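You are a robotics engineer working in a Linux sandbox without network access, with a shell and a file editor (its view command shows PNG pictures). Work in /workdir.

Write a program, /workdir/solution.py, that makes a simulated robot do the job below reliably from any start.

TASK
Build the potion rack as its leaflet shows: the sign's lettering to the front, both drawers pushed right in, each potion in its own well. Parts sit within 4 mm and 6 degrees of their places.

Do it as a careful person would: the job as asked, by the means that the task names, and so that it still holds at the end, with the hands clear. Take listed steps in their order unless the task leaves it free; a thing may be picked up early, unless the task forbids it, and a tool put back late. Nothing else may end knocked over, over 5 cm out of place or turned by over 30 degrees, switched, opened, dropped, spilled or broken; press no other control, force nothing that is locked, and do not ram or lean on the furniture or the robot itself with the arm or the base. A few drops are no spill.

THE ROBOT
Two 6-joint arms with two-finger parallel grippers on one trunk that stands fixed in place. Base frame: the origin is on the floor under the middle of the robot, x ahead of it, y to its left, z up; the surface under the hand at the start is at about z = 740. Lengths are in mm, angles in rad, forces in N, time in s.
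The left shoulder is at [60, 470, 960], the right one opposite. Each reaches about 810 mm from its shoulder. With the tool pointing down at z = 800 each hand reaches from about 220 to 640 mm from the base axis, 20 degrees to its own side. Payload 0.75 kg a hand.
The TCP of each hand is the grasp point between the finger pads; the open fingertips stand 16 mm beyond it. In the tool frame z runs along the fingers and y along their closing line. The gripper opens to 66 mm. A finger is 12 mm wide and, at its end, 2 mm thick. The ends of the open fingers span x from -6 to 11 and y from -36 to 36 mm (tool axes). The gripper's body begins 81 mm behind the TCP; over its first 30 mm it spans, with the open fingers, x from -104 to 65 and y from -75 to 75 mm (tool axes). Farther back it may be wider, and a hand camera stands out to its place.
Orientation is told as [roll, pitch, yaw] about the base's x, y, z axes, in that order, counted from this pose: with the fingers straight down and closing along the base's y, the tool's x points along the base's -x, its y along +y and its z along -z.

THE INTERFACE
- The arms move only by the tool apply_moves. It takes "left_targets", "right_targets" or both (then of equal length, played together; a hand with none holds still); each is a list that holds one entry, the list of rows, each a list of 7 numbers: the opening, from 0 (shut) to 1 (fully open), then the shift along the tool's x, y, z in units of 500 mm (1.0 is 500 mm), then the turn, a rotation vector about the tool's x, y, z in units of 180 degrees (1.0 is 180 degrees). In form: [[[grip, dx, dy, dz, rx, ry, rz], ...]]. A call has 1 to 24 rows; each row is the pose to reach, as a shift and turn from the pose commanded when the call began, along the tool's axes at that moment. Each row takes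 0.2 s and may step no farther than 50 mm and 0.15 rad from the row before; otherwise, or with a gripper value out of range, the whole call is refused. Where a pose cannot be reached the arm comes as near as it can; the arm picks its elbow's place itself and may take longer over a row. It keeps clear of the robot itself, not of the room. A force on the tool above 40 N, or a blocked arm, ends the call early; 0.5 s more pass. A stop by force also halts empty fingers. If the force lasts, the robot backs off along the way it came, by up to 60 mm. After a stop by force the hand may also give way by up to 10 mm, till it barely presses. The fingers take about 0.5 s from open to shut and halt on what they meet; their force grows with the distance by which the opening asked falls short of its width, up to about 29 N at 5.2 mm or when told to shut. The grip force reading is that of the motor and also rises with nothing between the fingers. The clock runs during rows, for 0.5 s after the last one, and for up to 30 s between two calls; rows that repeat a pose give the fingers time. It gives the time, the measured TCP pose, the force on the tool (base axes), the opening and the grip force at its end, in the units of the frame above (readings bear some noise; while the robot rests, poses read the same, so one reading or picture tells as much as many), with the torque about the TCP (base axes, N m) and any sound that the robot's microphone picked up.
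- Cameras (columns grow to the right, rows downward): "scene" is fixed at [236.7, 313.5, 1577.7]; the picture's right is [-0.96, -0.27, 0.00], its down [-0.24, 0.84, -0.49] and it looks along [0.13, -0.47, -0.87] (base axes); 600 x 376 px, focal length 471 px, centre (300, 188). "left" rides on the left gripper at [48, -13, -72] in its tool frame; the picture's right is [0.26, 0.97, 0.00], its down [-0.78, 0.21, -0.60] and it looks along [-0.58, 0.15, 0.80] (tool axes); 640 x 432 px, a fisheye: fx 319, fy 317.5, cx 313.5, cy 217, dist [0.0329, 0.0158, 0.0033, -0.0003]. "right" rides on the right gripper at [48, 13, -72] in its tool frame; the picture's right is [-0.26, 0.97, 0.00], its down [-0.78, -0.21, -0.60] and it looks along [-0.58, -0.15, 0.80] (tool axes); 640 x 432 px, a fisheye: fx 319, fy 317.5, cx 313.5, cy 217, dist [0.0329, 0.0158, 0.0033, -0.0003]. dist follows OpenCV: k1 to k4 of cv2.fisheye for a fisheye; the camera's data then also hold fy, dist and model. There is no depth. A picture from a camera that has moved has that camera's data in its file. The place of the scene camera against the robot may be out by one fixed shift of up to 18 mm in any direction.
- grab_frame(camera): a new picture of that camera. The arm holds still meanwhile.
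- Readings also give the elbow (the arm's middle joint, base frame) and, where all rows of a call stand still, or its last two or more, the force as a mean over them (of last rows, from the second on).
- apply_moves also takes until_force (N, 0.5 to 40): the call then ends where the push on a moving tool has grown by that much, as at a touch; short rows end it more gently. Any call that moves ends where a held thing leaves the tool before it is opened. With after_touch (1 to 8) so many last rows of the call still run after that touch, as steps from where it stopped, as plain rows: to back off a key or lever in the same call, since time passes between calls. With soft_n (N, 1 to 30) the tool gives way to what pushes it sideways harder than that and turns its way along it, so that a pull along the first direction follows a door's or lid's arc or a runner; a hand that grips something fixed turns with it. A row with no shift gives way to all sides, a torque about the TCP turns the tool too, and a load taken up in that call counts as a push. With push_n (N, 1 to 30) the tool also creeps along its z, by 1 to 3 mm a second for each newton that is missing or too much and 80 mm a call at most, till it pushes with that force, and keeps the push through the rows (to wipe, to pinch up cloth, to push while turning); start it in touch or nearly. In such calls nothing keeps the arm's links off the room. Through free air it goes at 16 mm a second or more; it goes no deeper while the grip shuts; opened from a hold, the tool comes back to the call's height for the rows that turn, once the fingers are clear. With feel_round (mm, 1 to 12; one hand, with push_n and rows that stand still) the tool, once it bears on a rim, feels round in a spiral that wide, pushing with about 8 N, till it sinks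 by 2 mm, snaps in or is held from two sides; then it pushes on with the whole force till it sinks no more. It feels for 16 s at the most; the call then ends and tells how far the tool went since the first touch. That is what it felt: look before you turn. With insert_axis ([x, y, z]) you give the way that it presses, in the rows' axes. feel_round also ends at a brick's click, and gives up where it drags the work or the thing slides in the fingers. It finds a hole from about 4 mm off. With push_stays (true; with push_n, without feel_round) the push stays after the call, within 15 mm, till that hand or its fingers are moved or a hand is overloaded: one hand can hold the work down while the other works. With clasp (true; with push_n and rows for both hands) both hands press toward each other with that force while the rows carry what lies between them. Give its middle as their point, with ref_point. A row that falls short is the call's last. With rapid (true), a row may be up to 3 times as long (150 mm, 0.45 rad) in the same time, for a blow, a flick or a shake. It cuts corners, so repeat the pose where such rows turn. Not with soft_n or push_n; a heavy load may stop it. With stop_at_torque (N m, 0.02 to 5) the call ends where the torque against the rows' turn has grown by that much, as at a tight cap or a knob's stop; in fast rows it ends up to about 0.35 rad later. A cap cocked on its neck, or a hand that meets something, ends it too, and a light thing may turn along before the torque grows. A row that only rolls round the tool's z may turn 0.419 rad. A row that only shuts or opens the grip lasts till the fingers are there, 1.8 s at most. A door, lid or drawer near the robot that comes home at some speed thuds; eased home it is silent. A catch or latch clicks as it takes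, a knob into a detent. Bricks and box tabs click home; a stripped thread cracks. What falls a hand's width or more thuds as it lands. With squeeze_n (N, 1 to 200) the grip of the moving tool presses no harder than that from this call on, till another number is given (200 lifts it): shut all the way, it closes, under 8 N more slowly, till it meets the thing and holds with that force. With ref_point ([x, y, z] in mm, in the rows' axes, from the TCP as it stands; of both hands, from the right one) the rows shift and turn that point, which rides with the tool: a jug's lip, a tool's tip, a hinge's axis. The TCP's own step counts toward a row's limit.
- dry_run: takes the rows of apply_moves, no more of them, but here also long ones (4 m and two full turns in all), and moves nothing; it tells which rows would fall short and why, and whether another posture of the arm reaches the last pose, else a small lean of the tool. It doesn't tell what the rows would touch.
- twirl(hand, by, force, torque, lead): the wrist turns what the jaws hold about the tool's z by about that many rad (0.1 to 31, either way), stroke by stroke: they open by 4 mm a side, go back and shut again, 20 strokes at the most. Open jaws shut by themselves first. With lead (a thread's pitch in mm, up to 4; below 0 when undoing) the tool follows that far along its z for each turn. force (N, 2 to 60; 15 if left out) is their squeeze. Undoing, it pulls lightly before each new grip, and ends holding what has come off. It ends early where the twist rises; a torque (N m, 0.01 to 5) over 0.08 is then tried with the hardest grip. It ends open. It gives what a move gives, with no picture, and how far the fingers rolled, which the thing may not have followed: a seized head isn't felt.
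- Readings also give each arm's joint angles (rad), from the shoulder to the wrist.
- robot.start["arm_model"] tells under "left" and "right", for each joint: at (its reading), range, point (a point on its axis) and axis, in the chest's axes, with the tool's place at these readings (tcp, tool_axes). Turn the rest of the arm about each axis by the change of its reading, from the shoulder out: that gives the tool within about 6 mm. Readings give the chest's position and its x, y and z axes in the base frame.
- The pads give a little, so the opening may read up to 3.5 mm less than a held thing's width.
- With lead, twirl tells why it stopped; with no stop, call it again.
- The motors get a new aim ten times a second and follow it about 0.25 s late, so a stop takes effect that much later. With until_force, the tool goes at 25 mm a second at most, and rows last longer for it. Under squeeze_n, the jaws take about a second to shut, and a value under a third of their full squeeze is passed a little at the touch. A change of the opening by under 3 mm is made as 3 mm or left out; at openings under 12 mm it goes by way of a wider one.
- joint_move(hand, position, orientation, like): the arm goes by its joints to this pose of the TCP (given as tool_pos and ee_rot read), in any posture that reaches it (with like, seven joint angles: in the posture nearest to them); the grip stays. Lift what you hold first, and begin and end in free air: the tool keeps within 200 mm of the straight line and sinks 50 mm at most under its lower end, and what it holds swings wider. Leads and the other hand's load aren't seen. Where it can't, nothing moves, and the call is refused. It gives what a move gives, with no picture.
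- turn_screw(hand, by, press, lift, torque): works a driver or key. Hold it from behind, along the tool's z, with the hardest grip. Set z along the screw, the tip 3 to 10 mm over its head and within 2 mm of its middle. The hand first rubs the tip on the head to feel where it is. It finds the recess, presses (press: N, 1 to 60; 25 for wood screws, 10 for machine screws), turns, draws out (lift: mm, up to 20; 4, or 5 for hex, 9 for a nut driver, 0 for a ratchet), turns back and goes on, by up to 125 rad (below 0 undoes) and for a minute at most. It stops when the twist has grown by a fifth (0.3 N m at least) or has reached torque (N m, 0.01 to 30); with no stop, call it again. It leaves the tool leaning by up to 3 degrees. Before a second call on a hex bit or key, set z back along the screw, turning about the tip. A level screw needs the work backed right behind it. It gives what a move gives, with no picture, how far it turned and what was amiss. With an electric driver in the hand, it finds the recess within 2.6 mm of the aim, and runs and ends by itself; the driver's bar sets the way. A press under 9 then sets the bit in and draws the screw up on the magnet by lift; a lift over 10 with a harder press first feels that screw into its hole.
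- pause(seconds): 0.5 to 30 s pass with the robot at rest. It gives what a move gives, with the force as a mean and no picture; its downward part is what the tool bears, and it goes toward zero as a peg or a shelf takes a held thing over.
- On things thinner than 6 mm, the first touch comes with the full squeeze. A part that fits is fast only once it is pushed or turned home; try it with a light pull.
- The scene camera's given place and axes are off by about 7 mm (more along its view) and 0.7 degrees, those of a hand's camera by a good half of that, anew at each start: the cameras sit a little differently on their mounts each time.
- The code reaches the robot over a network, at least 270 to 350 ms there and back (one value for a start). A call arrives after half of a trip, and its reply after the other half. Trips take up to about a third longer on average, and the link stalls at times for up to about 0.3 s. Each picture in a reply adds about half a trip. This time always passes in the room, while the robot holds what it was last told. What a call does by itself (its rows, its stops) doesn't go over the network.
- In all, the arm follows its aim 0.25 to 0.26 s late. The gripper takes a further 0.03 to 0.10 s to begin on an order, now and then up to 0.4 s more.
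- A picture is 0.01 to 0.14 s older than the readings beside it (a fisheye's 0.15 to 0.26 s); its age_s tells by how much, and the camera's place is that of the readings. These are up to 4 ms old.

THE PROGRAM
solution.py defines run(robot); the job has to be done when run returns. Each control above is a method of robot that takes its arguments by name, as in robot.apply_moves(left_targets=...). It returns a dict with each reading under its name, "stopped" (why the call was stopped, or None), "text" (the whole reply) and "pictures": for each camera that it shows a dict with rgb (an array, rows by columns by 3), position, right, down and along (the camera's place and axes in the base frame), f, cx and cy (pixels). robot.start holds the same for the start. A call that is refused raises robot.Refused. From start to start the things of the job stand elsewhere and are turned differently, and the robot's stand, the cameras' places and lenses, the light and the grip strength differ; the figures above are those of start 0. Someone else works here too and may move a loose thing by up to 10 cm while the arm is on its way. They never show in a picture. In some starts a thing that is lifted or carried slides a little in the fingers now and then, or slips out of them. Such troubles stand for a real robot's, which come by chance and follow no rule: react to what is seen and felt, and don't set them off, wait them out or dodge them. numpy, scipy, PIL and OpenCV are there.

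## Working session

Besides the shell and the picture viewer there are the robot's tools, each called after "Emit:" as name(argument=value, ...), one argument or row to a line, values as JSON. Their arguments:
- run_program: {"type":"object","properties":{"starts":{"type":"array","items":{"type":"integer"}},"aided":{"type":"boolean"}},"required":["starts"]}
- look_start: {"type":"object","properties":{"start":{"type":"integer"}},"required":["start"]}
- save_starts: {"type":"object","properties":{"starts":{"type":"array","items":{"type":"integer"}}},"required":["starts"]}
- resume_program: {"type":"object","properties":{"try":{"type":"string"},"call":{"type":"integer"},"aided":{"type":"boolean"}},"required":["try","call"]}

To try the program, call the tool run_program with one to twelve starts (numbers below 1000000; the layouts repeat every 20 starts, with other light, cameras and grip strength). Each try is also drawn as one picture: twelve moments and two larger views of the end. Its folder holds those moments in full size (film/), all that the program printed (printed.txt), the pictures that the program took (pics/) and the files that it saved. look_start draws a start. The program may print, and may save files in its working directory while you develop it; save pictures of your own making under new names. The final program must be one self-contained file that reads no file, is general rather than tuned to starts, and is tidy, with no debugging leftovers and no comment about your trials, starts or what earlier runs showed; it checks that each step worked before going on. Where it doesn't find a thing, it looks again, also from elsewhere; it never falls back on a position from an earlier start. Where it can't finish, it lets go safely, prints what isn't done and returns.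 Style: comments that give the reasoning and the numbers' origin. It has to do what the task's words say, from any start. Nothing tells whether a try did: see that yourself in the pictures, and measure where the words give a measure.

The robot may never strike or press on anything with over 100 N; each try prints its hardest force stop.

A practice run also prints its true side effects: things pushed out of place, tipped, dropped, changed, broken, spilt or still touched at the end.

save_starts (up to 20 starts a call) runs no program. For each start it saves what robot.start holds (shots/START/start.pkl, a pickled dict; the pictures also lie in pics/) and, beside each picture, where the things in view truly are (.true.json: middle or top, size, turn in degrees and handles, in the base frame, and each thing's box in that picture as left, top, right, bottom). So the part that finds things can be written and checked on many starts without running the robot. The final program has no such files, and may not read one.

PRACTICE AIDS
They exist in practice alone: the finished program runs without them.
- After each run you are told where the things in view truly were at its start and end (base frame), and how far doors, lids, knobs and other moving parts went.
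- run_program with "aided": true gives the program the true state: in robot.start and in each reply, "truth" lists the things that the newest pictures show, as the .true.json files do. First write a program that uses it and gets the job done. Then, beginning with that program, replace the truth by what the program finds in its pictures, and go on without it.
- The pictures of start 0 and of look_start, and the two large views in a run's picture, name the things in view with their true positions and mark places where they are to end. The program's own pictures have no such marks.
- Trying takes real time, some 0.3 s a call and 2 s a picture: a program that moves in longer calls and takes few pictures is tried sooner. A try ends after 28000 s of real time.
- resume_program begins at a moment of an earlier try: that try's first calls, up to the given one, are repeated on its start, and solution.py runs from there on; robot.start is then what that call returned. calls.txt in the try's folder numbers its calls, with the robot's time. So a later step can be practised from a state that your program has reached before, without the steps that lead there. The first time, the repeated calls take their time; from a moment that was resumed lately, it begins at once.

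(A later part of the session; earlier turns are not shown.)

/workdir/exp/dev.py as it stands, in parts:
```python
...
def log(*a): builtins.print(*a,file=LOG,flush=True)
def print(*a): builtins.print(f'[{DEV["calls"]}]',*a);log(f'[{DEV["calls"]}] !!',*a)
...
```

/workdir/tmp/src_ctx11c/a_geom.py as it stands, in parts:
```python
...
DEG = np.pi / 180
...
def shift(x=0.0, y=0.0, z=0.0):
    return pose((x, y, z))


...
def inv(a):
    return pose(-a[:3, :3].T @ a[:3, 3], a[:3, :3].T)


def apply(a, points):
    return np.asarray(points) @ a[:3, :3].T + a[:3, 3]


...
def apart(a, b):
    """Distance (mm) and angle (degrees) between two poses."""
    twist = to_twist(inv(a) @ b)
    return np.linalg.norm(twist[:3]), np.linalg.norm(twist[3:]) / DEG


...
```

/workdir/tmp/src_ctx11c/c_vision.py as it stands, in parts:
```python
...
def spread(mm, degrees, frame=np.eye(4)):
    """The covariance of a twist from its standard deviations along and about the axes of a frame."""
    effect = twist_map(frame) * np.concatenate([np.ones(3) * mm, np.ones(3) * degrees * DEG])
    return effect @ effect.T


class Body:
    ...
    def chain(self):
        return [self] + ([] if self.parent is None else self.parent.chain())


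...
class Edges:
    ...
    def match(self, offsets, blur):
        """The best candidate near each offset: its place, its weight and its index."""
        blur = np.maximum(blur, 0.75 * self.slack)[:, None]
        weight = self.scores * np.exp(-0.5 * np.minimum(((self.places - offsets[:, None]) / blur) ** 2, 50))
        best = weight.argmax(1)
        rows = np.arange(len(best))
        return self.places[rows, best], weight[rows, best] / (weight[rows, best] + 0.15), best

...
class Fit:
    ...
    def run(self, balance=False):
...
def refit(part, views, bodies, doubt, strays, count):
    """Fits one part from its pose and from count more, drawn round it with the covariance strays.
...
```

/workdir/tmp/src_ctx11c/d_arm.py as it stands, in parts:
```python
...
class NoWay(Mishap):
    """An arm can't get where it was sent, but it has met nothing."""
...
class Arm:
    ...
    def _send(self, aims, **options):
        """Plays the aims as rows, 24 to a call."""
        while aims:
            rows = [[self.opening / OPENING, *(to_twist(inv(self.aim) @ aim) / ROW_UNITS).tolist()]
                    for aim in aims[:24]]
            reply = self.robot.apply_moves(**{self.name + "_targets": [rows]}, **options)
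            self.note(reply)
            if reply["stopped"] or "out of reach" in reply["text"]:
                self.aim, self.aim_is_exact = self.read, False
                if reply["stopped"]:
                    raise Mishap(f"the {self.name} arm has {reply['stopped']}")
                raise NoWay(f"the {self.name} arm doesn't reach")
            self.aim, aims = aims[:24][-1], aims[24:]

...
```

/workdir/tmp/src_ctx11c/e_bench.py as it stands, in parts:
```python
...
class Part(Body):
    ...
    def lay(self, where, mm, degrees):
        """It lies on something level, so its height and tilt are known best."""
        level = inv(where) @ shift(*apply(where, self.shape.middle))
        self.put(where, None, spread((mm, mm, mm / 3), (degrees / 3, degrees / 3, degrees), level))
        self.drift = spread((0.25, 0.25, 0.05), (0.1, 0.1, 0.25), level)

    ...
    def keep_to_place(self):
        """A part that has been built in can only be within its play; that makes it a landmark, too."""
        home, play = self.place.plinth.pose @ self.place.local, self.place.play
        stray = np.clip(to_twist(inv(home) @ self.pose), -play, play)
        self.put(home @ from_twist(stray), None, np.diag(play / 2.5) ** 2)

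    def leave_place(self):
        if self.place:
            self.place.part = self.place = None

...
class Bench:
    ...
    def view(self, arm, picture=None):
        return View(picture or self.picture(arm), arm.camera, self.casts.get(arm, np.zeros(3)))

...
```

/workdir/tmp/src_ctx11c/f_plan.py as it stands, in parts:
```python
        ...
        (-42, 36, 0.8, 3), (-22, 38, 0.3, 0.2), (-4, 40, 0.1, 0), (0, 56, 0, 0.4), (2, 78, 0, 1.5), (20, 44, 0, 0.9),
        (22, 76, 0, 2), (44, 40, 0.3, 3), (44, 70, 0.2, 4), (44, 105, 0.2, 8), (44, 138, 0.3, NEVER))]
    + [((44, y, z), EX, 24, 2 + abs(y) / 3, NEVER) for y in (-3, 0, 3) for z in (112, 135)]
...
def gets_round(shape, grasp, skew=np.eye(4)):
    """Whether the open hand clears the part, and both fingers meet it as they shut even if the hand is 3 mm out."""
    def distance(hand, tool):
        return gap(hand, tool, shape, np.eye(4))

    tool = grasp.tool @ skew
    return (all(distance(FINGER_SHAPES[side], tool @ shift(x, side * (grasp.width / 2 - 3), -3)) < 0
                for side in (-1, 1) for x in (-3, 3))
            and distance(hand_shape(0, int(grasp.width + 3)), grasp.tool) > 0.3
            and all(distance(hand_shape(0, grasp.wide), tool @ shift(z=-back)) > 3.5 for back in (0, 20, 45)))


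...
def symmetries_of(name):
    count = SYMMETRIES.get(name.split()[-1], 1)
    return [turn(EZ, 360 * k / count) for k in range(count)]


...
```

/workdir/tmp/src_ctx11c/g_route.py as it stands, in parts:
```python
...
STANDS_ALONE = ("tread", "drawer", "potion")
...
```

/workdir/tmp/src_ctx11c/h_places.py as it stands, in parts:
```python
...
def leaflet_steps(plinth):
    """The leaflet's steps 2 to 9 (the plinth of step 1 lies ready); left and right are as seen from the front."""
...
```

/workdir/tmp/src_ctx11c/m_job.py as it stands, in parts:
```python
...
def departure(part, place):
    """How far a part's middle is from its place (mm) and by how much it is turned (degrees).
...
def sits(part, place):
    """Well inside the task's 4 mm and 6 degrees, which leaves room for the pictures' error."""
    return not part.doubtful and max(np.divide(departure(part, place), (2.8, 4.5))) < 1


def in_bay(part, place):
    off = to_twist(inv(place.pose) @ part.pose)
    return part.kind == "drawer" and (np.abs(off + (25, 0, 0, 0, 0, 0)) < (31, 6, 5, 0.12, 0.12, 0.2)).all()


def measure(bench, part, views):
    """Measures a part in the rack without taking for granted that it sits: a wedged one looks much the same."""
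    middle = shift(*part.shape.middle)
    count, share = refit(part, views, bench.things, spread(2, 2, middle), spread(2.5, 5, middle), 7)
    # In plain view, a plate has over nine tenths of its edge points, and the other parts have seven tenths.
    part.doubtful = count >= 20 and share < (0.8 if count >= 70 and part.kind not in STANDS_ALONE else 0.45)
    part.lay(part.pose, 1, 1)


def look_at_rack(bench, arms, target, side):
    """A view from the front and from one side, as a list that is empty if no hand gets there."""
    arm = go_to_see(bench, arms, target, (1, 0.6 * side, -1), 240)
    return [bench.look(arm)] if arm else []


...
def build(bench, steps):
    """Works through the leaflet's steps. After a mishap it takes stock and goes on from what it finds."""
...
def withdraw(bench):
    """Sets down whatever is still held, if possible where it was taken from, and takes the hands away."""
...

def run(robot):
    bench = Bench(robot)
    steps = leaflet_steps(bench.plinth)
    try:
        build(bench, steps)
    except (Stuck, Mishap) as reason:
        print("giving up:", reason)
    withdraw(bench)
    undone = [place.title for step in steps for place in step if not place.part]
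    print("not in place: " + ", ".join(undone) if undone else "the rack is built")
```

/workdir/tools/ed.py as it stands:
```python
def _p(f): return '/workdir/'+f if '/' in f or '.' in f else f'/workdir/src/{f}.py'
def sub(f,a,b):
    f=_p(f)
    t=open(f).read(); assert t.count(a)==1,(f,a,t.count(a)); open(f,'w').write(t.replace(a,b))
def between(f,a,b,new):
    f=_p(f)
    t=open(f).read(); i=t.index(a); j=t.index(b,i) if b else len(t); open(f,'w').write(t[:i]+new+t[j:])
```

```bash
cd /workdir && grep -B24 -A1 "seating divider -> False" runs/037_start315/log.txt | cut -c1-175 | sed 's/^ *//'; echo; grep -B28 -A3 "seating upper tread -> False" runs/037_start315/log.txt | cut -c1-175 | sed 's/^ *//'
```

```text
sits right side True [-0.3 -0.3  0.1 -0.1  0.2  0.2]
[104] settle_in right side [-0.3 -0.3  0.1 -0.1  0.2  0.2]
== checkpoint 104
[104] pick_up divider L 0.3 p[-24  0 34] z[ 7 -0 -7] cam[-7 0 -7] str486
look108 l marks=151,0.97 hand[-0.4  0.2  0.8 -0.2 -0.1  0. ] divider=52,0.96 at[  60.6  148.7   -0.2   -0.3   -0.  -179.8] err[-0.3 -0.3  0.3]
look112 l marks=87,0.98 hand[-0.  -0.3 -0.1  0.  -0.  -0. ] divider=51,0.98 at[  60.8  148.7   -0.2   -0.2    0.  -179.9] err[-0.1 -0.3  0.3]
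look117 l marks=72,1.00 hand[-0.1 -0.2 -0.2  0.   0.   0. ] divider=30,0.87 w=6.8 slid[0.4 1.6] at[ 60.2 149.8  34.    0.6  -1.    0.4] err[-0.2 -0.4  0.5]
[117] hand_over divider [420.  -58.6 907.7] R 0.0 p[-11  0 32] z[ 0 6 -8] cam[0 8 6] str469
look120 l marks=281,0.97 hand[ 0.5  0.8 -1.1 -0.2  0.   0.1] divider=8,0.88 w=6.8 slid[0.4 1.4] at[ -5.2  35.4 155.4   5.8   6.6 -86.3] err[0.1 0.  1.7]
look122 r marks=302,0.99 hand[ 1.4  1.7 -0.5  0.6 -0.1  0.1] divider=48,0.92 at[ -5.8  36.4 152.2   6.6   8.9 -86.4] err[-0.1  0.2  0.4]
look126 r marks=308,0.98 hand[ 0.   0.3 -0.  -0.   0.   0. ] divider=57,0.94 at[ -6.1  36.7 150.9   6.7   9.  -86.6] err[-0.4  0.4 -0. ]
look134 r marks=177,0.96 hand[ 0.2 -0.9 -0.2  0.1 -0.1  0. ] divider=51,0.99 w=6.8 slid[0.7 1.4] at[ -7.7  35.6 149.9   7.8  -5.8  93.1] err[-0.  -0.1  0.1]
== checkpoint 135
look137 r marks=172,0.97 hand[-0.2  0.6 -0.2 -0.1 -0.   0. ] divider=50,0.98 w=6.8 slid[1.  1.3] at[ -8.3  36.2 151.    7.6  -6.2  93.1] err[0.2 0.5 0.2]
[137] seat divider R 0.8 p[-11  0 32] z[ 5 -0 -9] cam[ 9 -1 5] str450 pivot[-22.   0.   0.] entry[  4.   -1.8  14.   -3.  -12.5   0. ]
look142 r marks=212,0.96 hand[-0.6  0.7  1.4  0.2 -0.4 -0.1] divider=53,0.98 w=6.8 slid[1.3 0.9] at[ -8.4  -2.3  43.   -3.1 -12.4   0. ] err[ 0.4  0.  -1.1]
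look144 r marks=204,0.98 hand[-0.7 -0.3 -0.2 -0.  -0.1  0.1] divider=48,1.00 w=6.8 slid[1.5 1.2] at[ -9.5  -0.3  31.   -2.7 -12.2  -0.2] err[ 1.3 -0.1 -1.1]
lean149 cmd[  4.   -1.8  14.   -3.  -12.5   0. ] now[  3.3   1.6  12.9  -2.7 -12.5  -0. ] F[ 0.3 -0.6  1.6] depth 1.1
sweep (array([0., 1., 0.]), 3, np.float64(4.0)) [  3.3   1.6  12.9  -2.7 -12.5  -0. ]
lean150 cmd[  4.    0.2  12.9  -3.  -12.5   0. ] now[  3.3   1.6  12.4  -2.8 -12.5   0.1] F[-1.4 -5.   4.5] depth 1.6
lean151 cmd[  4.    2.2  12.4  -3.  -12.5   0. ] now[  4.    2.   12.3  -3.  -12.7   0.2] F[-3.4 -7.5  6.4] depth 1.7
lean152 cmd[  4.    4.2  12.3  -3.  -12.5   0. ] now[  5.2   3.6  12.7  -3.  -12.8   0.1] F[-2.1 -6.7  6.2] depth 1.3
lean153 cmd[  4.    4.2  12.3  -3.  -12.5   0. ] now[  5.4   4.3  12.8  -3.  -12.8   0.1] F[-0.8 -5.4  6.2] depth 1.2
look154 r marks=212,0.98 hand[-0.3  0.7  0.1  0.  -0.   0. ] divider=55,0.95 w=6.8 slid[1.6 1.6] at[ -8.3   3.6  23.2  -3.5 -12.7   0.2] err[ 2.3  0.1 -0.9]
[155] !!     seating divider -> False [  3.2   5.6  31.5  -3.4 -12.5   0.2]
look157 r marks=254,0.96 hand[ 0.3  0.6 -0.2  0.   0.  -0. ] divider=55,1.00 w=6.8 slid[1.8 1.7] at[-10.8   1.9  43.7   3.2 -12.   -0.1] err[ 2.1  0.6 -1.4]

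look223 l marks=40,0.97 hand[-0.1 -1.  -0.8 -0.1 -0.1 -0. ] tread=114,0.91 at[-49.6 226.2   0.3  -0.1   0.1  -0.1] err[-0.6  0.3  0.3]
look225 l marks=26,0.96 hand[ 0.   0.  -0.2 -0.   0.   0. ] tread=118,0.00 at[-49.7 226.2   0.3  -0.1   0.    0. ] err[ 56.4 -26.8   0.3] DOUBT:tread
[225] !! the tread isn't where it was
== checkpoint 225
[225] find_missing ['tread']
look227 l marks=205,0.95 hand[ 0.8 -0.1 -0.5 -0.2 -0.4 -0. ]
look229 l marks=249,0.94 hand[-0.2 -0.6 -0.7 -0.3 -0.2  0.2]
seek tread (True, 170) True [-107.9  252.9    1.8   -0.1    0.5    6.7] err[-1.9 -0.1  1.8] 24s
look231 l marks=69,0.89 hand[-0.3 -0.1  0.1  0.1 -0.1 -0.1]
look233 l marks=214,0.93 hand[-0.7  1.2 -1.2 -0.2 -0.1 -0. ]
seek tread (True, 35) True [-107.3  253.1    0.9   -0.1    0.4    6.6] err[-1.3  0.2  0.9] 65s
[233] pick_up tread L 2.1 p[-15 28 13] z[-0 3 -9] cam[-0 9 3] str499
look235 l marks=133,0.89 hand[-0.8  1.  -0.8 -0.1  0.1 -0. ] tread=35,1.00 at[-106.6  253.2    0.8   -0.1    0.4    6.6] err[-0.5  0.2  0.8]
look238 l marks=64,0.98 hand[-0.   0.1  0.1  0.   0.1  0.1] tread=36,1.00 at[-106.5  253.     0.6   -0.1    0.4    6.5] err[-0.5 -0.   0.6]
look243 l marks=45,1.00 hand[-0.3 -0.2 -0.1 -0.   0.   0.1] tread=18,0.97 w=11.0 slid[1.3 2.2] at[-108.2  251.8   33.9   -0.5    1.8 -171.5] err[-0.2 -0.3  0.9]
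[243] seat upper tread L 10.5 p[-15 28 13] z[-0 -3 -9] cam[-1 -9 3] str596 pivot[0. 0. 0.] entry[-2.   1.3 12.6  0.  -7.   0. ]
look247 l marks=78,0.98 hand[ 0.3 -0.4 -0.4 -0.4 -0.2  0.1] tread=16,0.97 w=10.8 slid[1.3 2.3] at[ 12.7   1.3 128.2  -0.1  -6.5  -0.6] err[-0.1 -0.7  0.2]
look249 l marks=73,0.99 hand[-0.  -0.3  0.3  0.  -0.  -0. ] tread=16,0.99 w=10.8 slid[1.4 2.5] at[ 13.5   0.8 112.4   0.1  -6.7  -0.1] err[-0.4 -0.2  0.4]
lean254 cmd[-2.   1.3 12.6  0.  -7.   0. ] now[-2.9 -0.4 12.6 -0.3 -7.2 -0.3] F[ 0.2 -0.9  8.6] depth 0.0
sweep (array([-0., -1., -0.]), 6.794117647058823, np.float64(4.0)) [-2.9 -0.4 12.6 -0.3 -7.2 -0.3]
lean255 cmd[-2.  -0.7 12.6  0.  -7.   0. ] now[-2.7 -1.8 12.4 -0.5 -7.4 -0.4] F[-3.6  3.8  8.5] depth 0.2
lean256 cmd[-2.  -2.7 12.4  0.  -7.   0. ] now[-1.7 -2.5  8.2 -0.1 -7.3 -0.2] F[-3.1  5.7  4.9] depth 4.4
sweep (array([1., 0., 0.]), 1.5, np.float64(4.0)) [-1.7 -2.5  8.2 -0.1 -7.3 -0.2]
lean257 cmd[-2.  -2.7  8.2  0.  -7.   0. ] now[-1.7 -3.2  8.  -0.2 -7.3 -0.2] F[0.3 1.3 7.3] depth 4.6
look258 l marks=72,0.99 hand[-0.5 -0.1 -0.2 -0.   0.  -0. ] tread=17,1.00 w=10.5 slid[1.7 4.2] at[ 13.2  -4.5 107.3  -2.3  -8.   -1.1] err[ 0.3 -0.2  0.3]
lean259 cmd[-2.  -2.7  8.2  0.  -2.5  0. ] now[-2.3 -5.6 23.6 -0.9 -3.5 -0.4] F[-2.1  1.3 -0.3] depth -11.0
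lean260 cmd[ 0.   0.  19.6  0.  -2.5  0. ] now[-2.3 -3.5 28.1 -0.6 -3.2 -0.4] F[-3.5  4.5 -1.6] depth -15.5
look261 l marks=80,0.98 hand[ 1.  -0.2 -0.  -0.1 -0.   0.1] tread=17,0.98 w=10.5 slid[2.3 7.3] at[ 12.9  -6.5 128.1  -3.6  -3.7  -0.9] err[-0.5 -1.   0.1]
[262] !!     seating upper tread -> False [-1.6 -6.2 34.6 -4.  -4.  -0.8]
look264 l marks=74,0.99 hand[ 0.2 -0.3 -0.  -0.  -0.  -0.1] tread=17,1.00 w=10.5 slid[2.3 7.6] at[ 11.2  -2.9 125.    0.2  -7.2  -0.2] err[0.3 0.1 0.9]
[264] !! the tread has slid in the fingers
== checkpoint 264
```

```bash
cd /workdir && cat > tmp/seatstat.py <<'E'
import re,glob,sys,collections
rows=[]
for f in sorted(sum((glob.glob(f'runs/{r}_*/log.txt') for r in sys.argv[1:]),[])):
    cur=None
    for l in open(f):
        if m:=re.match(r'\[(\d+)\] seat (.*?) ([LR]) ([\d.]+) p(\[.*?\]) z(\[.*?\]).*str(\d+)',l): cur=m.groups();n=0
        elif 'seating' in l and '->' in l and cur:
            n+=1
            if n==1: rows.append((cur[1].split()[-1] if 'tread' not in cur[1] else cur[1],int(cur[6]),'True' in l,f.split('/')[1],cur))
print(len(rows),sum(not r[2] for r in rows))
c=collections.defaultdict(lambda:[0,0])
for r in rows:
    k=min(max(r[1]//15*15,525),600);c[k][0]+=1;c[k][1]+=not r[2]
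print(sorted(c.items()))
c=collections.defaultdict(lambda:[0,0])
for r in rows: c[r[0]][0]+=1;c[r[0]][1]+=not r[2]
print(dict(c))
for r in rows:
    if not r[2] or r[1]>588: print(r[3],r[2],*r[4])
E
./py tmp/seatstat.py 029 030 033 037 | cut -c1-200
```

```text
437 31
[(525, [256, 8]), (540, [53, 2]), (555, [44, 9]), (570, [47, 10]), (585, [23, 1]), (600, [14, 1])]
{'side': [69, 1], 'divider': [41, 8], 'lower tread': [49, 16], 'upper tread': [34, 1], 'sign': [34, 0], 'drawer': [67, 1], 'potion': [143, 4]}
029_start200 False 115 right side R 3.9 [22 0 76] [ 0 -0 -10] 496
029_start200 False 866 yellow potion R 2.3 [ 0 -0 21] [ 7 -2 -7] 401
029_start201 False 190 lower tread R 1.4 [ 0 20 9] [ -0  0 -10] 549
029_start201 False 543 yellow potion R 3.1 [ 0 0 21] [ 5 0 -9] 462
029_start202 False 518 yellow potion R 2.3 [ 0 0 44] [ 5 -1 -9] 461
029_start205 True 191 upper tread L 2.5 [ 0 10 9] [ 0 -4 -9] 589
029_start206 True 177 lower tread L 3.3 [ 0 20 9] [-0 -4 -9] 607
029_start206 True 206 upper tread L 11.4 [-15 28 13] [-0 -3 -9] 608
029_start206 True 267 sign L 3.4 [ 0 24 26] [-1 -9 -5] 604
029_start206 True 355 left drawer R 3.0 [-28 15 27] [ 0 5 -9] 594
029_start207 True 63 right side L 1.5 [-22  0 38] [ 5 0 -9] 597
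029_start207 False 129 divider L 1.0 [ 8 0 39] [ 2  0 -10] 574
029_start207 False 154 divider L 1.0 [ 9 -1 34] [ 3 -0 -10] 560
029_start207 False 219 divider L 1.1 [ 7 -0 30] [ 1 -0 -10] 581
029_start207 False 258 divider L 1.0 [ 8 -0 31] [ 2  0 -10] 572
029_start207 False 318 divider L 1.3 [11 -1 29] [ 3 0 -9] 562
029_start207 False 360 divider L 1.0 [13 -1 29] [ 4 0 -9] 555
029_start207 False 490 lower tread L 1.7 [ 0 20 9] [ 0 -0 -10] 578
029_start207 False 543 lower tread L 1.8 [-0 19 8] [ -0 -2 -10] 571
029_start207 False 599 lower tread L 2.2 [ 0 -19  7] [ -0 -3 -10] 555
029_start207 False 699 lower tread L 2.1 [ 0 -19  7] [ -0 -3 -10] 555
029_start207 False 759 lower tread L 1.4 [ 0 20 9] [ 0 -0 -10] 577
029_start207 False 819 lower tread L 2.2 [ 0 -20  6] [ 0 -2 -10] 544
029_start207 False 890 lower tread L 1.4 [ 0 20 9] [ 0 -0 -10] 576
029_start207 False 933 lower tread L 1.4 [ 0 20 9] [ 0 -0 -10] 576
029_start207 False 955 lower tread L 2.2 [-0 19 9] [ -0 -2 -10] 569
029_start207 False 977 lower tread L 1.5 [ 0 -20  9] [ -0  0 -10] 581
029_start207 False 1000 lower tread L 1.9 [-0 19 9] [ -0 -3 -10] 560
029_start207 False 1048 lower tread L 1.7 [ 0 20 9] [ 0 -1 -10] 581
029_start209 True 266 right drawer R 2.0 [-28 15 27] [ 0  3 -10] 600
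029_start209 True 337 left drawer R 3.6 [-28 15 27] [ 0 5 -9] 611
029_start210 False 186 lower tread R 2.1 [ 0 10 9] [ 0  1 -10] 555
029_start210 True 268 upper tread R 0.6 [0 0 9] [ 0  1 -10] 600
029_start210 True 312 sign R 1.2 [ 0 0 27] [ 0 5 -9] 594
029_start210 True 347 left drawer R 1.2 [-19  0 21] [ 0 -0 -10] 589
029_start210 True 388 left drawer R 1.2 [-19  0 21] [ 0 -0 -10] 589
029_start210 False 513 left drawer L 3.4 [-28 -15 27] [ -0 -3 -10] 615
029_start217 True 176 upper tread L 1.7 [ 0 10 9] [ 0 -4 -9] 593
030_start207 True 59 right side L 1.5 [-22  0 51] [ 5 0 -9] 597
030_start207 False 101 divider L 3.1 [-24  0 34] [ 7 0 -7] 510
030_start208 False 191 lower tread R 1.8 [ 0 20 9] [-0 4 -9] 489
030_start210 True 252 upper tread R 0.6 [0 0 9] [ 0  1 -10] 600
030_start210 True 288 sign R 1.1 [ 0 0 27] [ 0 5 -9] 591
030_start210 True 347 left drawer R 1.2 [-19  0 21] [ 0 -0 -10] 589
033_start304 False 128 lower tread L 1.4 [ 0 20 9] [ -0 -0 -10] 562
033_start304 True 285 right drawer R 2.2 [-28 15 27] [ 0  3 -10] 589
033_start304 True 331 left drawer R 3.8 [-28 15 27] [ 0 5 -9] 600
033_start305 True 192 upper tread L 2.5 [ 0 10 9] [ 0 -4 -9] 594
033_start305 True 363 left drawer R 3.4 [-28 15 27] [ -0  3 -10] 603
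033_start306 True 188 upper tread L 10.8 [-15 28 13] [-0 -3 -9] 609
033_start306 True 250 sign L 3.1 [ 0 24 31] [-1 -9 -5] 603
033_start306 True 333 left drawer R 2.8 [-28 15 27] [ 0 5 -9] 597
037_start307 True 59 right side L 1.6 [-22  0 38] [ 5 0 -9] 596
037_start309 True 328 left drawer R 3.5 [-28 15 27] [ 0 5 -9] 610
037_start309 False 492 green potion L 2.1 [ 0 0 44] [ 4 -3 -9] 529
037_start310 True 236 upper tread R 0.6 [0 0 9] [ 0  1 -10] 593
037_start311 True 207 upper tread L 1.8 [ 0 10 9] [ 0 -4 -9] 607
037_start315 False 137 divider R 0.8 [-11  0 32] [ 5 -0 -9] 450
037_start315 False 243 upper tread L 10.5 [-15 28 13] [-0 -3 -9] 596
037_start317 True 194 upper tread L 1.6 [ 0 10 9] [ 0 -4 -9] 594
```

```bash
cd /workdir && ./py - <<'E'
from ed import *
sub('f_plan','(22, 76, 0, 2)','(22, 81, 0, 2)')
sub('f_plan','> 3.5 for back in (0, 20, 45)))','> 3.5 for back in (-3, 20, 45)))')
sub('f_plan','''"""Whether the open hand clears the part, and both fingers meet it as they shut even if the hand is 3 mm out."""''','''"""Whether the open hand clears the part, and both fingers meet it as they shut, even if the hand is 3 mm out."""''')
between('m_job','def measure(bench','def look_at_rack','''def measure(bench, part, views):
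    """Measures a part in the rack without taking for granted that it sits: a wedged one looks much the same.

    Gives the number of its edge points that are in view.
    """
    middle = shift(*part.shape.middle)
    count, share = refit(part, views, bench.things, spread(2, 2, middle), spread(2.5, 5, middle), 7)
    # In plain view, a plate has over nine tenths of its edge points, and the other parts have seven tenths.
    part.doubtful = count >= 20 and share < (0.8 if count >= 70 and part.kind not in STANDS_ALONE else 0.45)
    part.lay(part.pose, 1, 1)
    return count


''')
sub('m_job','''        measure(bench, part, views)
        if not sits(part, place):
            faulty.append(place)
            if part.kind in ("sign", "drawer", "potion") or not any(built[k + 1:]):
                part.leave_place()
                continue
            part.local, part.doubtful = before, False
        part.keep_to_place()
''','''        # Under 50 points, as the drawers leave of the divider, are too few to overrule its earlier check.
        if measure(bench, part, views) >= 50 and not sits(part, place):
            faulty.append(place)
            if part.kind in ("sign", "drawer", "potion") or not any(built[k + 1:]):
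                part.leave_place()
                continue
        part.local, part.doubtful = before, False
        part.keep_to_place()
''')
between('m_job','def run(robot):',None,'''def run(robot):
    bench = Bench(robot)
    steps = leaflet_steps(bench.plinth)
    try:
        build(bench, steps)
        print("the rack is built")
    except (Stuck, Mishap) as reason:
        print("giving up:", reason)
        for place in itertools.chain(*steps):
            if not place.part:
                print("not in place:", place.title)
    withdraw(bench)
''')
sub('d_arm','''            reply = self.robot.apply_moves(**{self.name + "_targets": [rows]}, **options)
''','''            try:
                reply = self.robot.apply_moves(**{self.name + "_targets": [rows]}, **options)
            except self.robot.Refused as refusal:
                raise NoWay(f"the {self.name} arm's move was refused: {refusal}") from refusal
''')
E
cat tmp/sim.py | head -50; (./py tmp/sim.py 0 1 2 3 4 5 6 7 8 9 > tmp/simA.txt 2>&1 &) ; ./py tmp/sim.py 10 11 12 13 14 15 16 17 18 19 > tmp/simB.txt 2>&1 &
sleep 1
```

```text
"""Whole job with perfect kinematics and no pictures: tests the planners."""
import sys,re,glob
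src=''.join(re.sub(r'^from [a-y]_\w+ import \*\n+','',open(f).read(),flags=re.M)+'\n' for f in sorted(glob.glob('/workdir/src/[a-y]_*.py')))
exec(compile(src,'sol','exec'))
import pickle,json,time
np.set_printoptions(precision=1,suppress=True,linewidth=200)
KIND={'stepped side':'side','drawer divider':'divider','bottle tread':'tread','herb drawer':'drawer','potions sign':'sign'}
def truthpose(t): return shift(t['centre'][0],t['centre'][1],t['foot_top_z'][0])@turn(EZ,t['yaw']+90)
def tw(T): t=to_twist(T);return np.r_[t[:3],t[3:]/DEG]
class Fake:
    def __init__(s,st): s.start=pickle.load(open(f'/workdir/shots/{st}/start.pkl','rb'))
def truth(st):
    th={}
    for c in ['scene','left','right']:
        for t in json.load(open(f'/workdir/shots/{st}/pics/000_{c}.true.json'))['things']: th[(t['name'],tuple(t['centre']))]=t
    return list(th.values())
def setup(st):
    b=Bench(Fake(st));parts=[]
    for t in truth(st):
        n=KIND.get(t['name'],t['name'])
        if n=='potion rack plinth': b.plinth.local=truthpose(t)
        elif n in SHAPES: p=Part(n);p.lay(truthpose(t),.3,.3);parts.append(p)
    if not any(p.name=='divider' for p in parts): p=Part('divider');p.lay(b.plinth.pose@shift(60,148,0),.5,.5);parts.append(p)
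    b.parts=parts;b.missing=[];return b
OUT=[]
sits_from_two_sides=lambda b,p,pl:True
def _play(self,postures,force=None,**k):
    self.q=np.array(postures[-1]);self.read=self.kinematics.tool(self.q);self.hand.local=self.error.true_pose(self.q)
    if not self.held: self.width=self.opening;self.set_fingers(self.width)
Arm.play=_play;Arm.resync=lambda s:None
def _grip(self,o):
    self.opening=o;self.width=o if o else max(getattr(self,'want',1)-1,0);self.set_fingers(self.width)
Arm.grip=_grip
_close=close_on
def close_on(b,p,h): h.arm.want=h.grasp.width;return _close(b,p,h)
def _look(self,arm,part=None,picture=None):
    if part: part.support=(50,1.0)
    if part:
        v=self.view(arm,self.robot.start['pictures'][arm.name]);e=Edges(v,self.bodies,self.things);w=np.minimum(e.contrast/4,1)**2
        n=w[e.owner==self.bodies.index(part)].sum();m=w[np.isin(e.owner,[self.bodies.index(x) for x in self.landmarks])].sum()
        part.seen=n>=10;OUT.append(f'{n:.0f}/{m:.0f}')
Bench.look=_look
def _run(self):
    self.land=None
    for d in (self.way.before(20),self.way.entry,self.way.end):
        self.arm.play([self.arm.error.joints_for(self.tool(d))]);self.bench.look(self.arm,self.part)
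    return True
Seating.run=_run
def desc(h,where=None):
    g=h.grasp;s=f"{h.arm.name[0].upper()} {h.flaw:.1f} p{g.pinch.round()}"
```

```bash
cd /workdir && grep -v "lean" runs/037_start309/log.txt | awk '/^\[4[34][0-9]\]/{p=1} /^\[57[0-9]\]/{p=0} p' | cut -c1-190 | sed 's/^ *//' | head -50
```

```text
[440] pick_up green potion L 1.1 p[ 0 0 44] z[ 4 -1 -9] cam[-9 2 -4] str555
look442 l marks=409,0.90 hand[ 0.2  0.1 -0.4 -0.2 -0.   0.1] green potion=60,0.86 at[ 16.3 -27.4 100.6   1.5   3.    0.3] err[ 1.6 -0.1 -2.5]
look444 l marks=352,0.89 hand[ 0.1 -0.1  0.4  0.1 -0.   0. ] green potion=63,0.77 at[ 16.5 -27.5 100.7   1.2   2.9   0.3] err[ 1.8 -0.  -2.4]
look451 l marks=336,0.90 hand[-0.4  0.   0.2 -0.   0.1 -0.1] green potion=76,0.91 w=7.8 slid[3.9 0.9] at[ 17.5 -27.1 136.3   2.6  -0.9 164.9] err[ 2.3  0.6 -1.7]
[451] seat green potion L 2.1 p[ 0 0 44] z[ 4 -3 -9] cam[-7 4 -5] str530 pivot[ 7.8 -7.8  0. ] entry[-1.6  1.6  7.   4.9  4.9 -0. ]
look454 l marks=310,0.93 hand[ 0.6  0.  -0.   0.  -0.1  0.1] green potion=72,0.89 w=7.8 slid[4.  0.8] at[ 13.5 -26.4 130.7   5.    5.    0.1] err[ 1.6  0.5 -1.5]
[454] !! the green potion has slid in the fingers
== checkpoint 454
look457 l marks=373,0.92 hand[ 0.1  0.1 -0.3 -0.  -0.  -0. ] green potion=75,0.92 w=7.8 slid[0.4 0.8] at[-13.  -25.  151.9   5.1   5.4  -0.6] err[ 1.4 -0.3 -1.3]
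[457] seat green potion L 2.2 p[ 2 -2 46] z[ 4 -2 -9] cam[-8 4 -5] str536 pivot[ 7.8 -7.8  0. ] entry[-1.6  1.6  7.   4.9  4.9 -0. ]
look460 l marks=312,0.93 hand[-0.2 -0.   0.2  0.1 -0.1  0.1] green potion=75,0.86 w=7.8 slid[0.3 0.7] at[ 13.4 -26.1 129.8   5.6   5.5   0. ] err[ 1.8  0.4 -1.4]
look462 l marks=256,0.88 hand[ 0.1 -0.  -0.1 -0.   0.  -0. ] green potion=80,0.88 w=7.8 slid[0.1 1.6] at[ 12.4 -25.7 116.3   5.7   6.7   0.5] err[ 1.3 -0.2 -1. ]
sweep (array([ 0.7, -0.7,  0. ]), 2.5, np.float64(4.066727805937782)) [ 0.3  1.1  4.9  4.8  4.4 -0. ]
look472 l marks=204,0.93 hand[-0.6  0.1  0.2 -0.   0.   0. ] green potion=50,0.90 w=7.8 slid[0.5 3.8] at[ 15.6 -26.9 102.7   6.    6.6   0. ] err[ 1.4  0.6 -1.6]
look475 l marks=202,0.89 hand[ 0.4  0.1  0.2 -0.   0.   0. ] green potion=52,0.93 w=7.7 slid[0.9 5.6] at[ 16.1 -26.9 101.6   0.7   1.2  -0.1] err[ 1.7 -0.2 -1.4]
seating green potion -> True [ 1.5 -0.6 -1.9  0.2  0.8 -0.2]
look479 l marks=387,0.92 hand[ 0.2  0.3 -0.4 -0.1  0.  -0. ] green potion=63,0.93 at[ 15.8 -26.5 102.    1.2   1.4  -0. ] err[ 1.4 -0.1 -1. ]
== checkpoint 479
look481 l marks=733,0.89 hand[ 0.2  0.6  0.1  0.2 -0.  -0. ]
refit green potion 2 views 119,0.97 moved[ 1.1 -0.5 -1.9  0.4  1.2  3.5] err[ 3.2 -1.2 -3.2] 2s
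sits green potion False [ 1.9  0.6 -3.1  1.8  3.   3.4]
[481] pick_up green potion L 1.1 p[ 0 0 44] z[ 4 -2 -9] cam[-8 4 -4] str546
look483 l marks=419,0.93 hand[-0.5  0.   0.5 -0.1  0.   0. ] green potion=60,0.92 at[ 16.1 -27.   99.7   1.6   3.1   3.5] err[ 2.5 -0.7 -3.3]
look485 l marks=368,0.92 hand[ 0.  -0.3  0.   0.1 -0.   0. ] green potion=60,0.93 at[ 16.5 -27.1  99.9   1.4   3.1   3.5] err[ 2.8 -0.6 -3.2]
look492 l marks=321,0.95 hand[ 0.1  0.2  0.1 -0.2  0.  -0.1] green potion=78,0.88 w=7.8 slid[3.6 0.5] at[ 16.4 -24.  133.9   4.5  -1.4 152.9] err[ 2.7  0.2 -3.1]
[492] seat green potion L 2.1 p[ 0 0 44] z[ 4 -3 -9] cam[-7 4 -5] str529 pivot[ 7.8 -7.8  0. ] entry[-1.6  1.6  7.   4.9  4.9 -0. ]
look495 l marks=303,0.94 hand[ 0.3 -0.1 -0.3  0.1 -0.1  0.1] green potion=69,0.89 w=7.8 slid[3.6 0.9] at[ 12.6 -25.8 129.5   5.1   5.7   0.1] err[ 3.1  0.  -2.8]
look497 l marks=242,0.89 hand[-0.2  0.  -0.1 -0.   0.   0.1] green potion=78,0.88 w=7.8 slid[3.7 0.8] at[ 13.4 -23.9 115.7   5.1   5.   -0. ] err[ 2.6  0.9 -2.5]
sweep (array([ 0.7, -0.7,  0. ]), 2.5, np.float64(4.0)) [-1.5  2.5  5.1  5.1  5.   0.3]
look509 l marks=203,0.93 hand[-0.   0.  -0.1 -0.  -0.  -0. ] green potion=55,0.92 w=7.7 slid[2.8 5.9] at[ 15.1 -25.7 109.1   7.6   9.    0.3] err[ 3.1 -0.  -1.5]
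look512 l marks=166,0.88 hand[ 0.1 -0.2  0.8 -0.1 -0.  -0.1] green potion=65,0.91 w=7.5 slid[ 2.3 17.4] at[ 13.6 -22.2 110.5   6.    8.7   1.3] err[1.4 0.2 0.1]
[513] !!     seating green potion -> False [-2.2  1.3 23.6  6.2  9.   1.3]
look515 l marks=226,0.88 hand[ 0.   0.6 -0.3 -0.   0.1 -0. ] green potion=82,0.84 w=7.5 slid[ 2.5 15.3] at[ 14.4 -21.4 130.9   4.2   3.1   0. ] err[ 1.8 -0.3 -0.2]
[515] !! the green potion has slid in the fingers
== checkpoint 515
look518 l marks=317,0.87 hand[-0.2  0.3  0.2  0.1  0.   0. ] green potion=78,0.88 w=7.5 slid[0.1 0.2] at[ -5.3  -9.5 156.1   4.3   2.8   0.1] err[ 1.9  0.6 -0. ] side:17,0.23
[518] seat green potion L 2.2 p[ 4 -3 45] z[ 7 -0 -7] cam[-7 0 -7] str524 pivot[ 7.8 -7.8  0. ] entry[-1.6  1.6  7.   4.9  4.9 -0. ]
look521 l marks=252,0.83 hand[-0.5  0.   1.  -0.1  0.1  0.1] green potion=80,0.93 w=7.5 slid[0.3 0.1] at[ 14.1 -25.9 131.4   5.2   5.3  -0.1] err[ 2.4  1.8 -0.8] side:30,0.27
look523 l marks=235,0.92 hand[ 0.2 -0.4 -0.  -0.1  0.   0. ] green potion=84,0.88 w=7.5 slid[0.6 0.5] at[ 14.1 -24.8 115.5   4.9   4.3   0.2] err[2.  1.1 0.3]
sweep (array([ 0.7, -0.7,  0. ]), 2.5, np.float64(4.0)) [ 0.8  2.2  5.9  5.2  4.7 -0.1]
look533 l marks=228,0.91 hand[-0.1 -0.2 -0.4  0.  -0.1 -0. ] green potion=57,0.84 w=7.1 slid[0.9 1.8] at[ 18.5 -26.2 103.6   5.3   3.3  -0.1] err[ 2.9  0.5 -0.5]
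look536 l marks=211,0.87 hand[ 0.7 -0.2 -0.1 -0.  -0.1  0. ] green potion=59,0.86 w=7.0 slid[0.8 0.7] at[ 17.3 -26.7 102.5   0.6   0.6  -0.2] err[ 2.6  1.1 -0.5]
seating green potion -> True [ 2.5  0.7 -0.8  0.7  0.4 -0.4]
look540 l marks=378,0.92 hand[-0.2 -0.  -0.1  0.   0.1  0.1] green potion=69,0.93 at[ 15.6 -28.2 103.3  -0.8   0.1   0. ] err[0.6 0.1 0.3]
== checkpoint 540
look542 l marks=737,0.90 hand[-0.1  1.1 -0.   0.1 -0.1  0. ]
refit green potion 2 views 127,0.95 moved[ 1.4 -0.3 -0.5 -0.2 -1.1 -0.2] err[ 1.9 -0.1 -0.3] 1s
sits green potion True [ 2.4 -0.5 -0.3 -0.9 -1.1 -0.2]
[542] settle_in green potion [ 2.4 -0.5 -0.3 -0.9 -1.1 -0.2]
== checkpoint 542
```

```bash
cd /workdir && grep -B1 -E "sits .* False" runs/03[037]_*/log.txt | grep -v "^--" | grep -v -B0 "drawer False \[-[1-4][0-9]" | sed 's/runs\///; s/\/log.txt//' | cut -c1-150 | awk '{a[NR]=$0} END{for(i=1;i<=NR;i++) if(a[i]~/False/) print a[i-1]"\n"a[i]}' | head -40; grep -h "sits .* True" runs/03[37]_*/log.txt | sed 's/\[/ /; s/\]//' | awk '{k=($3=="True")?$2:$3; n=NF; d=sqrt($(n-5)^2+$(n-4)^2+($(n-3)>0?$(n-3):0)^2); c[k]++; if(d>2)b[k]++; if(d>m[k])m[k]=d} END{for(k in c)print k,c[k],b[k]+0,m[k]}'
```

```text
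033_start302-   refit red potion 2 views 113,0.83 moved[-3.3 -0.8  1.  -0.3  3.   0.1] err[-2.1 -0.9  1.4] 0s
033_start302:   sits red potion False [-3.6 -2.4  1.5 -1.   3.6  0.1]
033_start303-   refit sign 2 views 405,0.95 moved[-0.4  1.4  0.8  0.2 -0.1  0.3] err[0.1 3.3 1.8] 1s
033_start303:   sits sign False [ 0.   3.2  1.8 -0.1  0.1  0.2]
033_start304-   refit green potion 2 views 124,0.96 moved[ 2.3 -1.2 -0.1 -1.  -2.4  1.7] err[ 3.1 -2.1 -1.1] 0s
033_start304:   sits green potion False [ 3.5 -2.1 -1.1 -0.1 -1.   1.7]
033_start319-   refit blue potion 2 views 120,0.93 moved[-3.8 -0.7  1.5 -0.2  3.3  1.3] err[-1.   0.2  1.5] 0s
033_start319:   sits blue potion False [-3.4 -2.1  1.5 -0.6  3.2  1.3]
037_start309-   refit green potion 2 views 120,0.97 moved[-1.   0.9 -0.4  1.3  1.9 -1. ] err[ 1.4 -0.1 -1.9] 1s
037_start309:   sits green potion False [ 0.6 -0.  -1.8  2.4  4.  -1.1]
037_start309-   refit green potion 2 views 113,0.96 moved[ 0.7 -0.2 -1.2  0.5  0.8  0.1] err[ 1.9 -1.2 -2.4] 3s
037_start309:   sits green potion False [ 1.6 -0.4 -2.4  1.7  3.   0.1]
037_start309-   refit green potion 2 views 119,0.97 moved[ 1.1 -0.5 -1.9  0.4  1.2  3.5] err[ 3.2 -1.2 -3.2] 2s
037_start309:   sits green potion False [ 1.9  0.6 -3.1  1.8  3.   3.4]
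037_start313-   refit green potion 2 views 123,0.96 moved[ 1.4 -0.7 -1.9  0.4  0.7  4.8] err[ 1.9 -0.5 -1.3] 1s
037_start313:   sits green potion False [ 2.6 -0.6 -1.3 -0.1  0.8  4.7]
037_start313-   refit yellow potion 2 views 112,0.93 moved[ 2.6 -0.6 -0.9 -0.8 -1.  -1.2] err[ 2.1 -0.  -0.5] 1s
037_start313:   sits yellow potion False [ 3.4 -0.4 -0.5 -0.9 -0.9 -1.2]
037_start314-   refit divider 2 views 34,0.91 moved[-2.7  1.7  1.1  1.1  4.   2.5] err[-0.6  1.6  0.5] 1s
037_start314:   sits divider False [-2.3  1.8  1.   0.6  3.9  3. ]
037_start317-   refit divider 2 views 30,0.80 moved[-2.  -2.9 -1.3 -3.9  0.9 -2.3] err[-1.1 -1.  -1.9] 1s
037_start317:   sits divider False [-1.6 -3.2 -1.3 -5.   1.  -2.3]
side 80 0 1.61555
divider 38 1 3.2573
potion 160 29 3.16228
drawer 80 10 2.94449
tread 80 0 1.86011
sign 40 4 2.33666
```

```bash
cd /workdir && ./py - <<'E'
from ed import *
between('m_job','def departure(part','def sits(part','''def departure(part, place):
    """How far a part's middle is from its place (mm) and by how much it is turned (degrees).

    What the rack itself rules out is the pictures' error, of up to 3 mm, and doesn't count: no part sinks below
    its place, none is down in its opening and yet to one side, and a drawer in its bay can only be too far out.
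    """
    relative = inv(place.plinth.pose @ place.local) @ part.pose
    off = apply(relative, part.shape.middle) - part.shape.middle
    if in_bay(part, place):
        return max(-off[0], 0), 0.0
    distance = np.linalg.norm(off - np.clip(off, -3, (3, 3, 0)))
    if part.kind == "potion":
        # It either stands straight or wedges at over 10 degrees, so its hard-to-see tilt is given 2 degrees.
        return distance, np.arccos(min(relative[2, 2], 1)) / DEG - 2
    return distance, min(apart(twin, relative)[1] for twin in symmetries_of(part.name))


''')
E
sleep 400; cat tmp/simA.txt tmp/simB.txt | grep -c "^---"; cat tmp/simA.txt tmp/simB.txt | grep -v -E "^(---|left|right|divider|lower|upper|sign|green|blue|red|yellow)" | cut -c1-200 | head
```

```text
14
```

```bash
cd /workdir && sleep 200; pgrep -f sim.py; cat tmp/simA.txt tmp/simB.txt | grep -c "^---"; cat tmp/simA.txt tmp/simB.txt | grep -v -E "^(---|left|right|divider|lower|upper|sign|green|blue|red|yellow)" | cut -c1-200 | head; cat tmp/simA.txt tmp/simB.txt | awk '/^---/{s=$3} {for(i=1;i<=NF;i++) if(($i=="SEAT"||$i=="PICK")&&$(i+2)>5) print s,$1,$2,$i,$(i+1),$(i+2),$(i+3),$(i+4),$(i+5)}'; cat tmp/simA.txt tmp/simB.txt | grep -E "side" | grep -o -E "(HANDOVER|PICK) . [0-9.]+ p\[[^]]*\]" | awk '{$3="";print}' | sort | uniq -c
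```

```text
10856
20
0 right side SEAT R 8.4 p[44 0 105]
6 upper tread SEAT L 11.1 p[-15 28 13]
12 upper tread SEAT L 5.6 p[0 35 9]
     17 HANDOVER R  p[-22 0 38]
      7 HANDOVER R  p[22 0 81]
      1 HANDOVER R  p[44 0 105]
     20 PICK L  p[-22 0 38]
      3 PICK L  p[-4 0 40]
     16 PICK L  p[22 0 81]
      1 PICK L  p[44 0 135]
```

```bash
cd /workdir && grep -A2 "start 0 " tmp/simA.txt | cut -c1-420; grep -E "(pick_up|hand_over|seat) .*side" runs/033_start300/log.txt | cut -c1-120; cat tmp/simA.txt tmp/simB.txt | awk '/^---/{s=$3} /^right side/{for(i=1;i<=NF;i++) if($i=="SEAT") printf "%s:%s%s ",s,$(i+1),$(i+2)}'
```

```text
--- start 0 [ 428. -130.] 12
left side       8s PICK L 0.2 p[22 0 81] z[0 -7 -7] c[0 7 -7] s491 61/67 67/52 34/85 HANDOVER R 0.0 p[-22 0 38] z[0 6 -8] c[0 8 6] s451 43/154 90/148 98/144 62/49 SEAT R 0.8 p[-22 0 38] z[5 0 -9] c[9 0 5] s473 62/184 62/175 45/157 63/197
right side     53s PICK L 0.7 p[-4 0 40] z[ 0 -10 -3] c[0 3 -10] s440 56/146 61/112 10/158 HANDOVER R 0.0 p[22 0 81] z[-4 6 -7] c[3 8 5] s469 45/270 !!MISHAP no free path for the right arm HANDOVER R 0.0 p[22 0 81] z[-4 6 -7] c[3 8 5] s469 45/270 !!MISHAP no free path for the right arm HANDOVER R 0.0 p[22 0 81] z[-4 6 -7] c[3 8 5] s469 45/270 !!MISHAP no free path for the right arm HANDOVER R 0.0 p[22 0 81] z[-4 6 -7
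[9] pick_up side L 0.2 p[22 0 76] z[-0 -7 -7] cam[ 0 7 -7] str523
[18] hand_over side [420.  -49.1 884.8] R 0.0 p[-22  0 38] z[ 0 6 -8] cam[-0 8 6] str462
[35] seat left side R 0.8 p[-22  0 38] z[ 5 -0 -9] cam[ 9 -0 5] str478 pivot[-36.   0.   0.] entry[ 4.  -1.8 14.  -3.  -
[68] pick_up side L 0.7 p[-4 0 40] z[ -0 -10 -3] cam[ 0  3 -10] str474
[80] hand_over side [335.4 -14.1 857.3] R 0.0 p[22 0 76] z[-4 6 -7] cam[3 8 5] str468
[101] seat right side R 2.4 p[23 0 82] z[ 0  0 -10] cam[-10  0 -0] str502 pivot[34.  0.  0.] entry[-4.  -1.8 14.  -3.   
0:R8.4 1:R0.8 2:R2.8 3:R0.8 4:L0.9 5:R0.8 6:R0.8 7:L1.3 8:R1.2 9:L0.9 10:R0.8 11:R0.8 12:R0.8 13:L0.7 14:R0.8 15:R0.8 16:R0.8 17:R0.8 18:R2.8 19:R0.8 
```

```bash
cd /workdir && cat tmp/simA.txt tmp/simB.txt | awk '/^---/{s=$3} {n=gsub(/!!/,"!!"); if(n) print s,$1,$2,n}'; grep -A2 "start 0 " tmp/simA.txt | tail -1 | sed 's/!!/\n!!/g' | cut -c1-200; sed -n 50,100p tmp/sim.py
```

```text
0 right side 5
4 left drawer 1
right side     53s PICK L 0.7 p[-4 0 40] z[ 0 -10 -3] c[0 3 -10] s440 56/146 61/112 10/158 HANDOVER R 0.0 p[22 0 81] z[-4 6 -7] c[3 8 5] s469 45/270 
!!MISHAP no free path for the right arm HANDOVER R 0.0 p[22 0 81] z[-4 6 -7] c[3 8 5] s469 45/270 
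!!MISHAP no free path for the right arm HANDOVER R 0.0 p[22 0 81] z[-4 6 -7] c[3 8 5] s469 45/270 
!!MISHAP no free path for the right arm HANDOVER R 0.0 p[22 0 81] z[-4 6 -7] c[3 8 5] s469 45/270 
!!MISHAP no free path for the right arm HANDOVER R 0.0 p[22 0 81] z[-4 6 -7] c[3 8 5] s469 45/270 
!!MISHAP no free path for the right arm HANDOVER R 0.0 p[44 0 105] z[-4 6 -7] c[3 8 5] s462 45/217 93/191 94/141 65/123 SEAT R 8.4 p[44 0 105] z[ 0 0 -10] c[-10 0 -0] s516 67/143 68/116 54/87 92/133
    g=h.grasp;s=f"{h.arm.name[0].upper()} {h.flaw:.1f} p{g.pinch.round()}"
    if where is not None:
        T=where@h.twin@g.tool;s+=f" z{(T[:3,2]*10).round()} c{(T[:3,0]*10).round()} s{h.arm.kinematics.stretch(T):.0f}"
    return re.sub(' +',' ',s.replace('. ',' ').replace('.]',']').replace('-0 ','0 ').replace('[ ','['))
def announce(name,fn):
    old=globals()[name]
    def new(*a,**k):
        OUT.append(fn(*a,**k));return old(*a,**k)
    globals()[name]=new
announce('pick_up',lambda b,p,h:f'PICK {desc(h,p.pose)}')
announce('seat',lambda b,p,h,pl:f'SEAT {desc(h,pl.pose)}')
announce('hand_over',lambda b,p,g,t,m:f'HANDOVER {desc(t,m)}')
announce('put_down',lambda b,a,s:f'PUT {tw(inv(b.plinth.pose)@s)[[0,1,5]]}')
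announce('push_drawer',lambda b,d,pl:'PUSH')
def simulate(b,verbose=True):
    import os
    steps=leaflet_steps(b.plinth);res=[]
    for step in steps[:int(os.environ.get("N",9))]:
        for _ in step:
            t=time.time();OUT.clear();before=[p for p in step if not p.part]
            for k in range(8):
                try: advance(b,[p for p in step if not p.part])
                except Mishap as e: OUT.append(f'!!MISHAP {e}');[get_clear(b,a) for a in b.arms]
                except Stuck as e: OUT.append(f'!!STUCK {e}');break
                if any(p.part for p in before): break
            done=[p for p in before if p.part]
            if not done:
                pl=before[0];p=next((a.held for a in b.arms if a.held),None) or next(p for p in b.parts if p.name==pl.name and not p.place)
                for a in b.arms: a.held=None
                p.lay(pl.pose,.3,.3);settle_in(p,pl);done=[pl];OUT.append('!!FORCED')
            print(f'{done[0].title:13s} {time.time()-t:3.0f}s',*OUT,flush=True)
if __name__=='__main__':
    for st in map(int,sys.argv[1:]):
        b=setup(st);print('--- start',st,b.plinth.pose[:2,3],len(b.parts));simulate(b)
```

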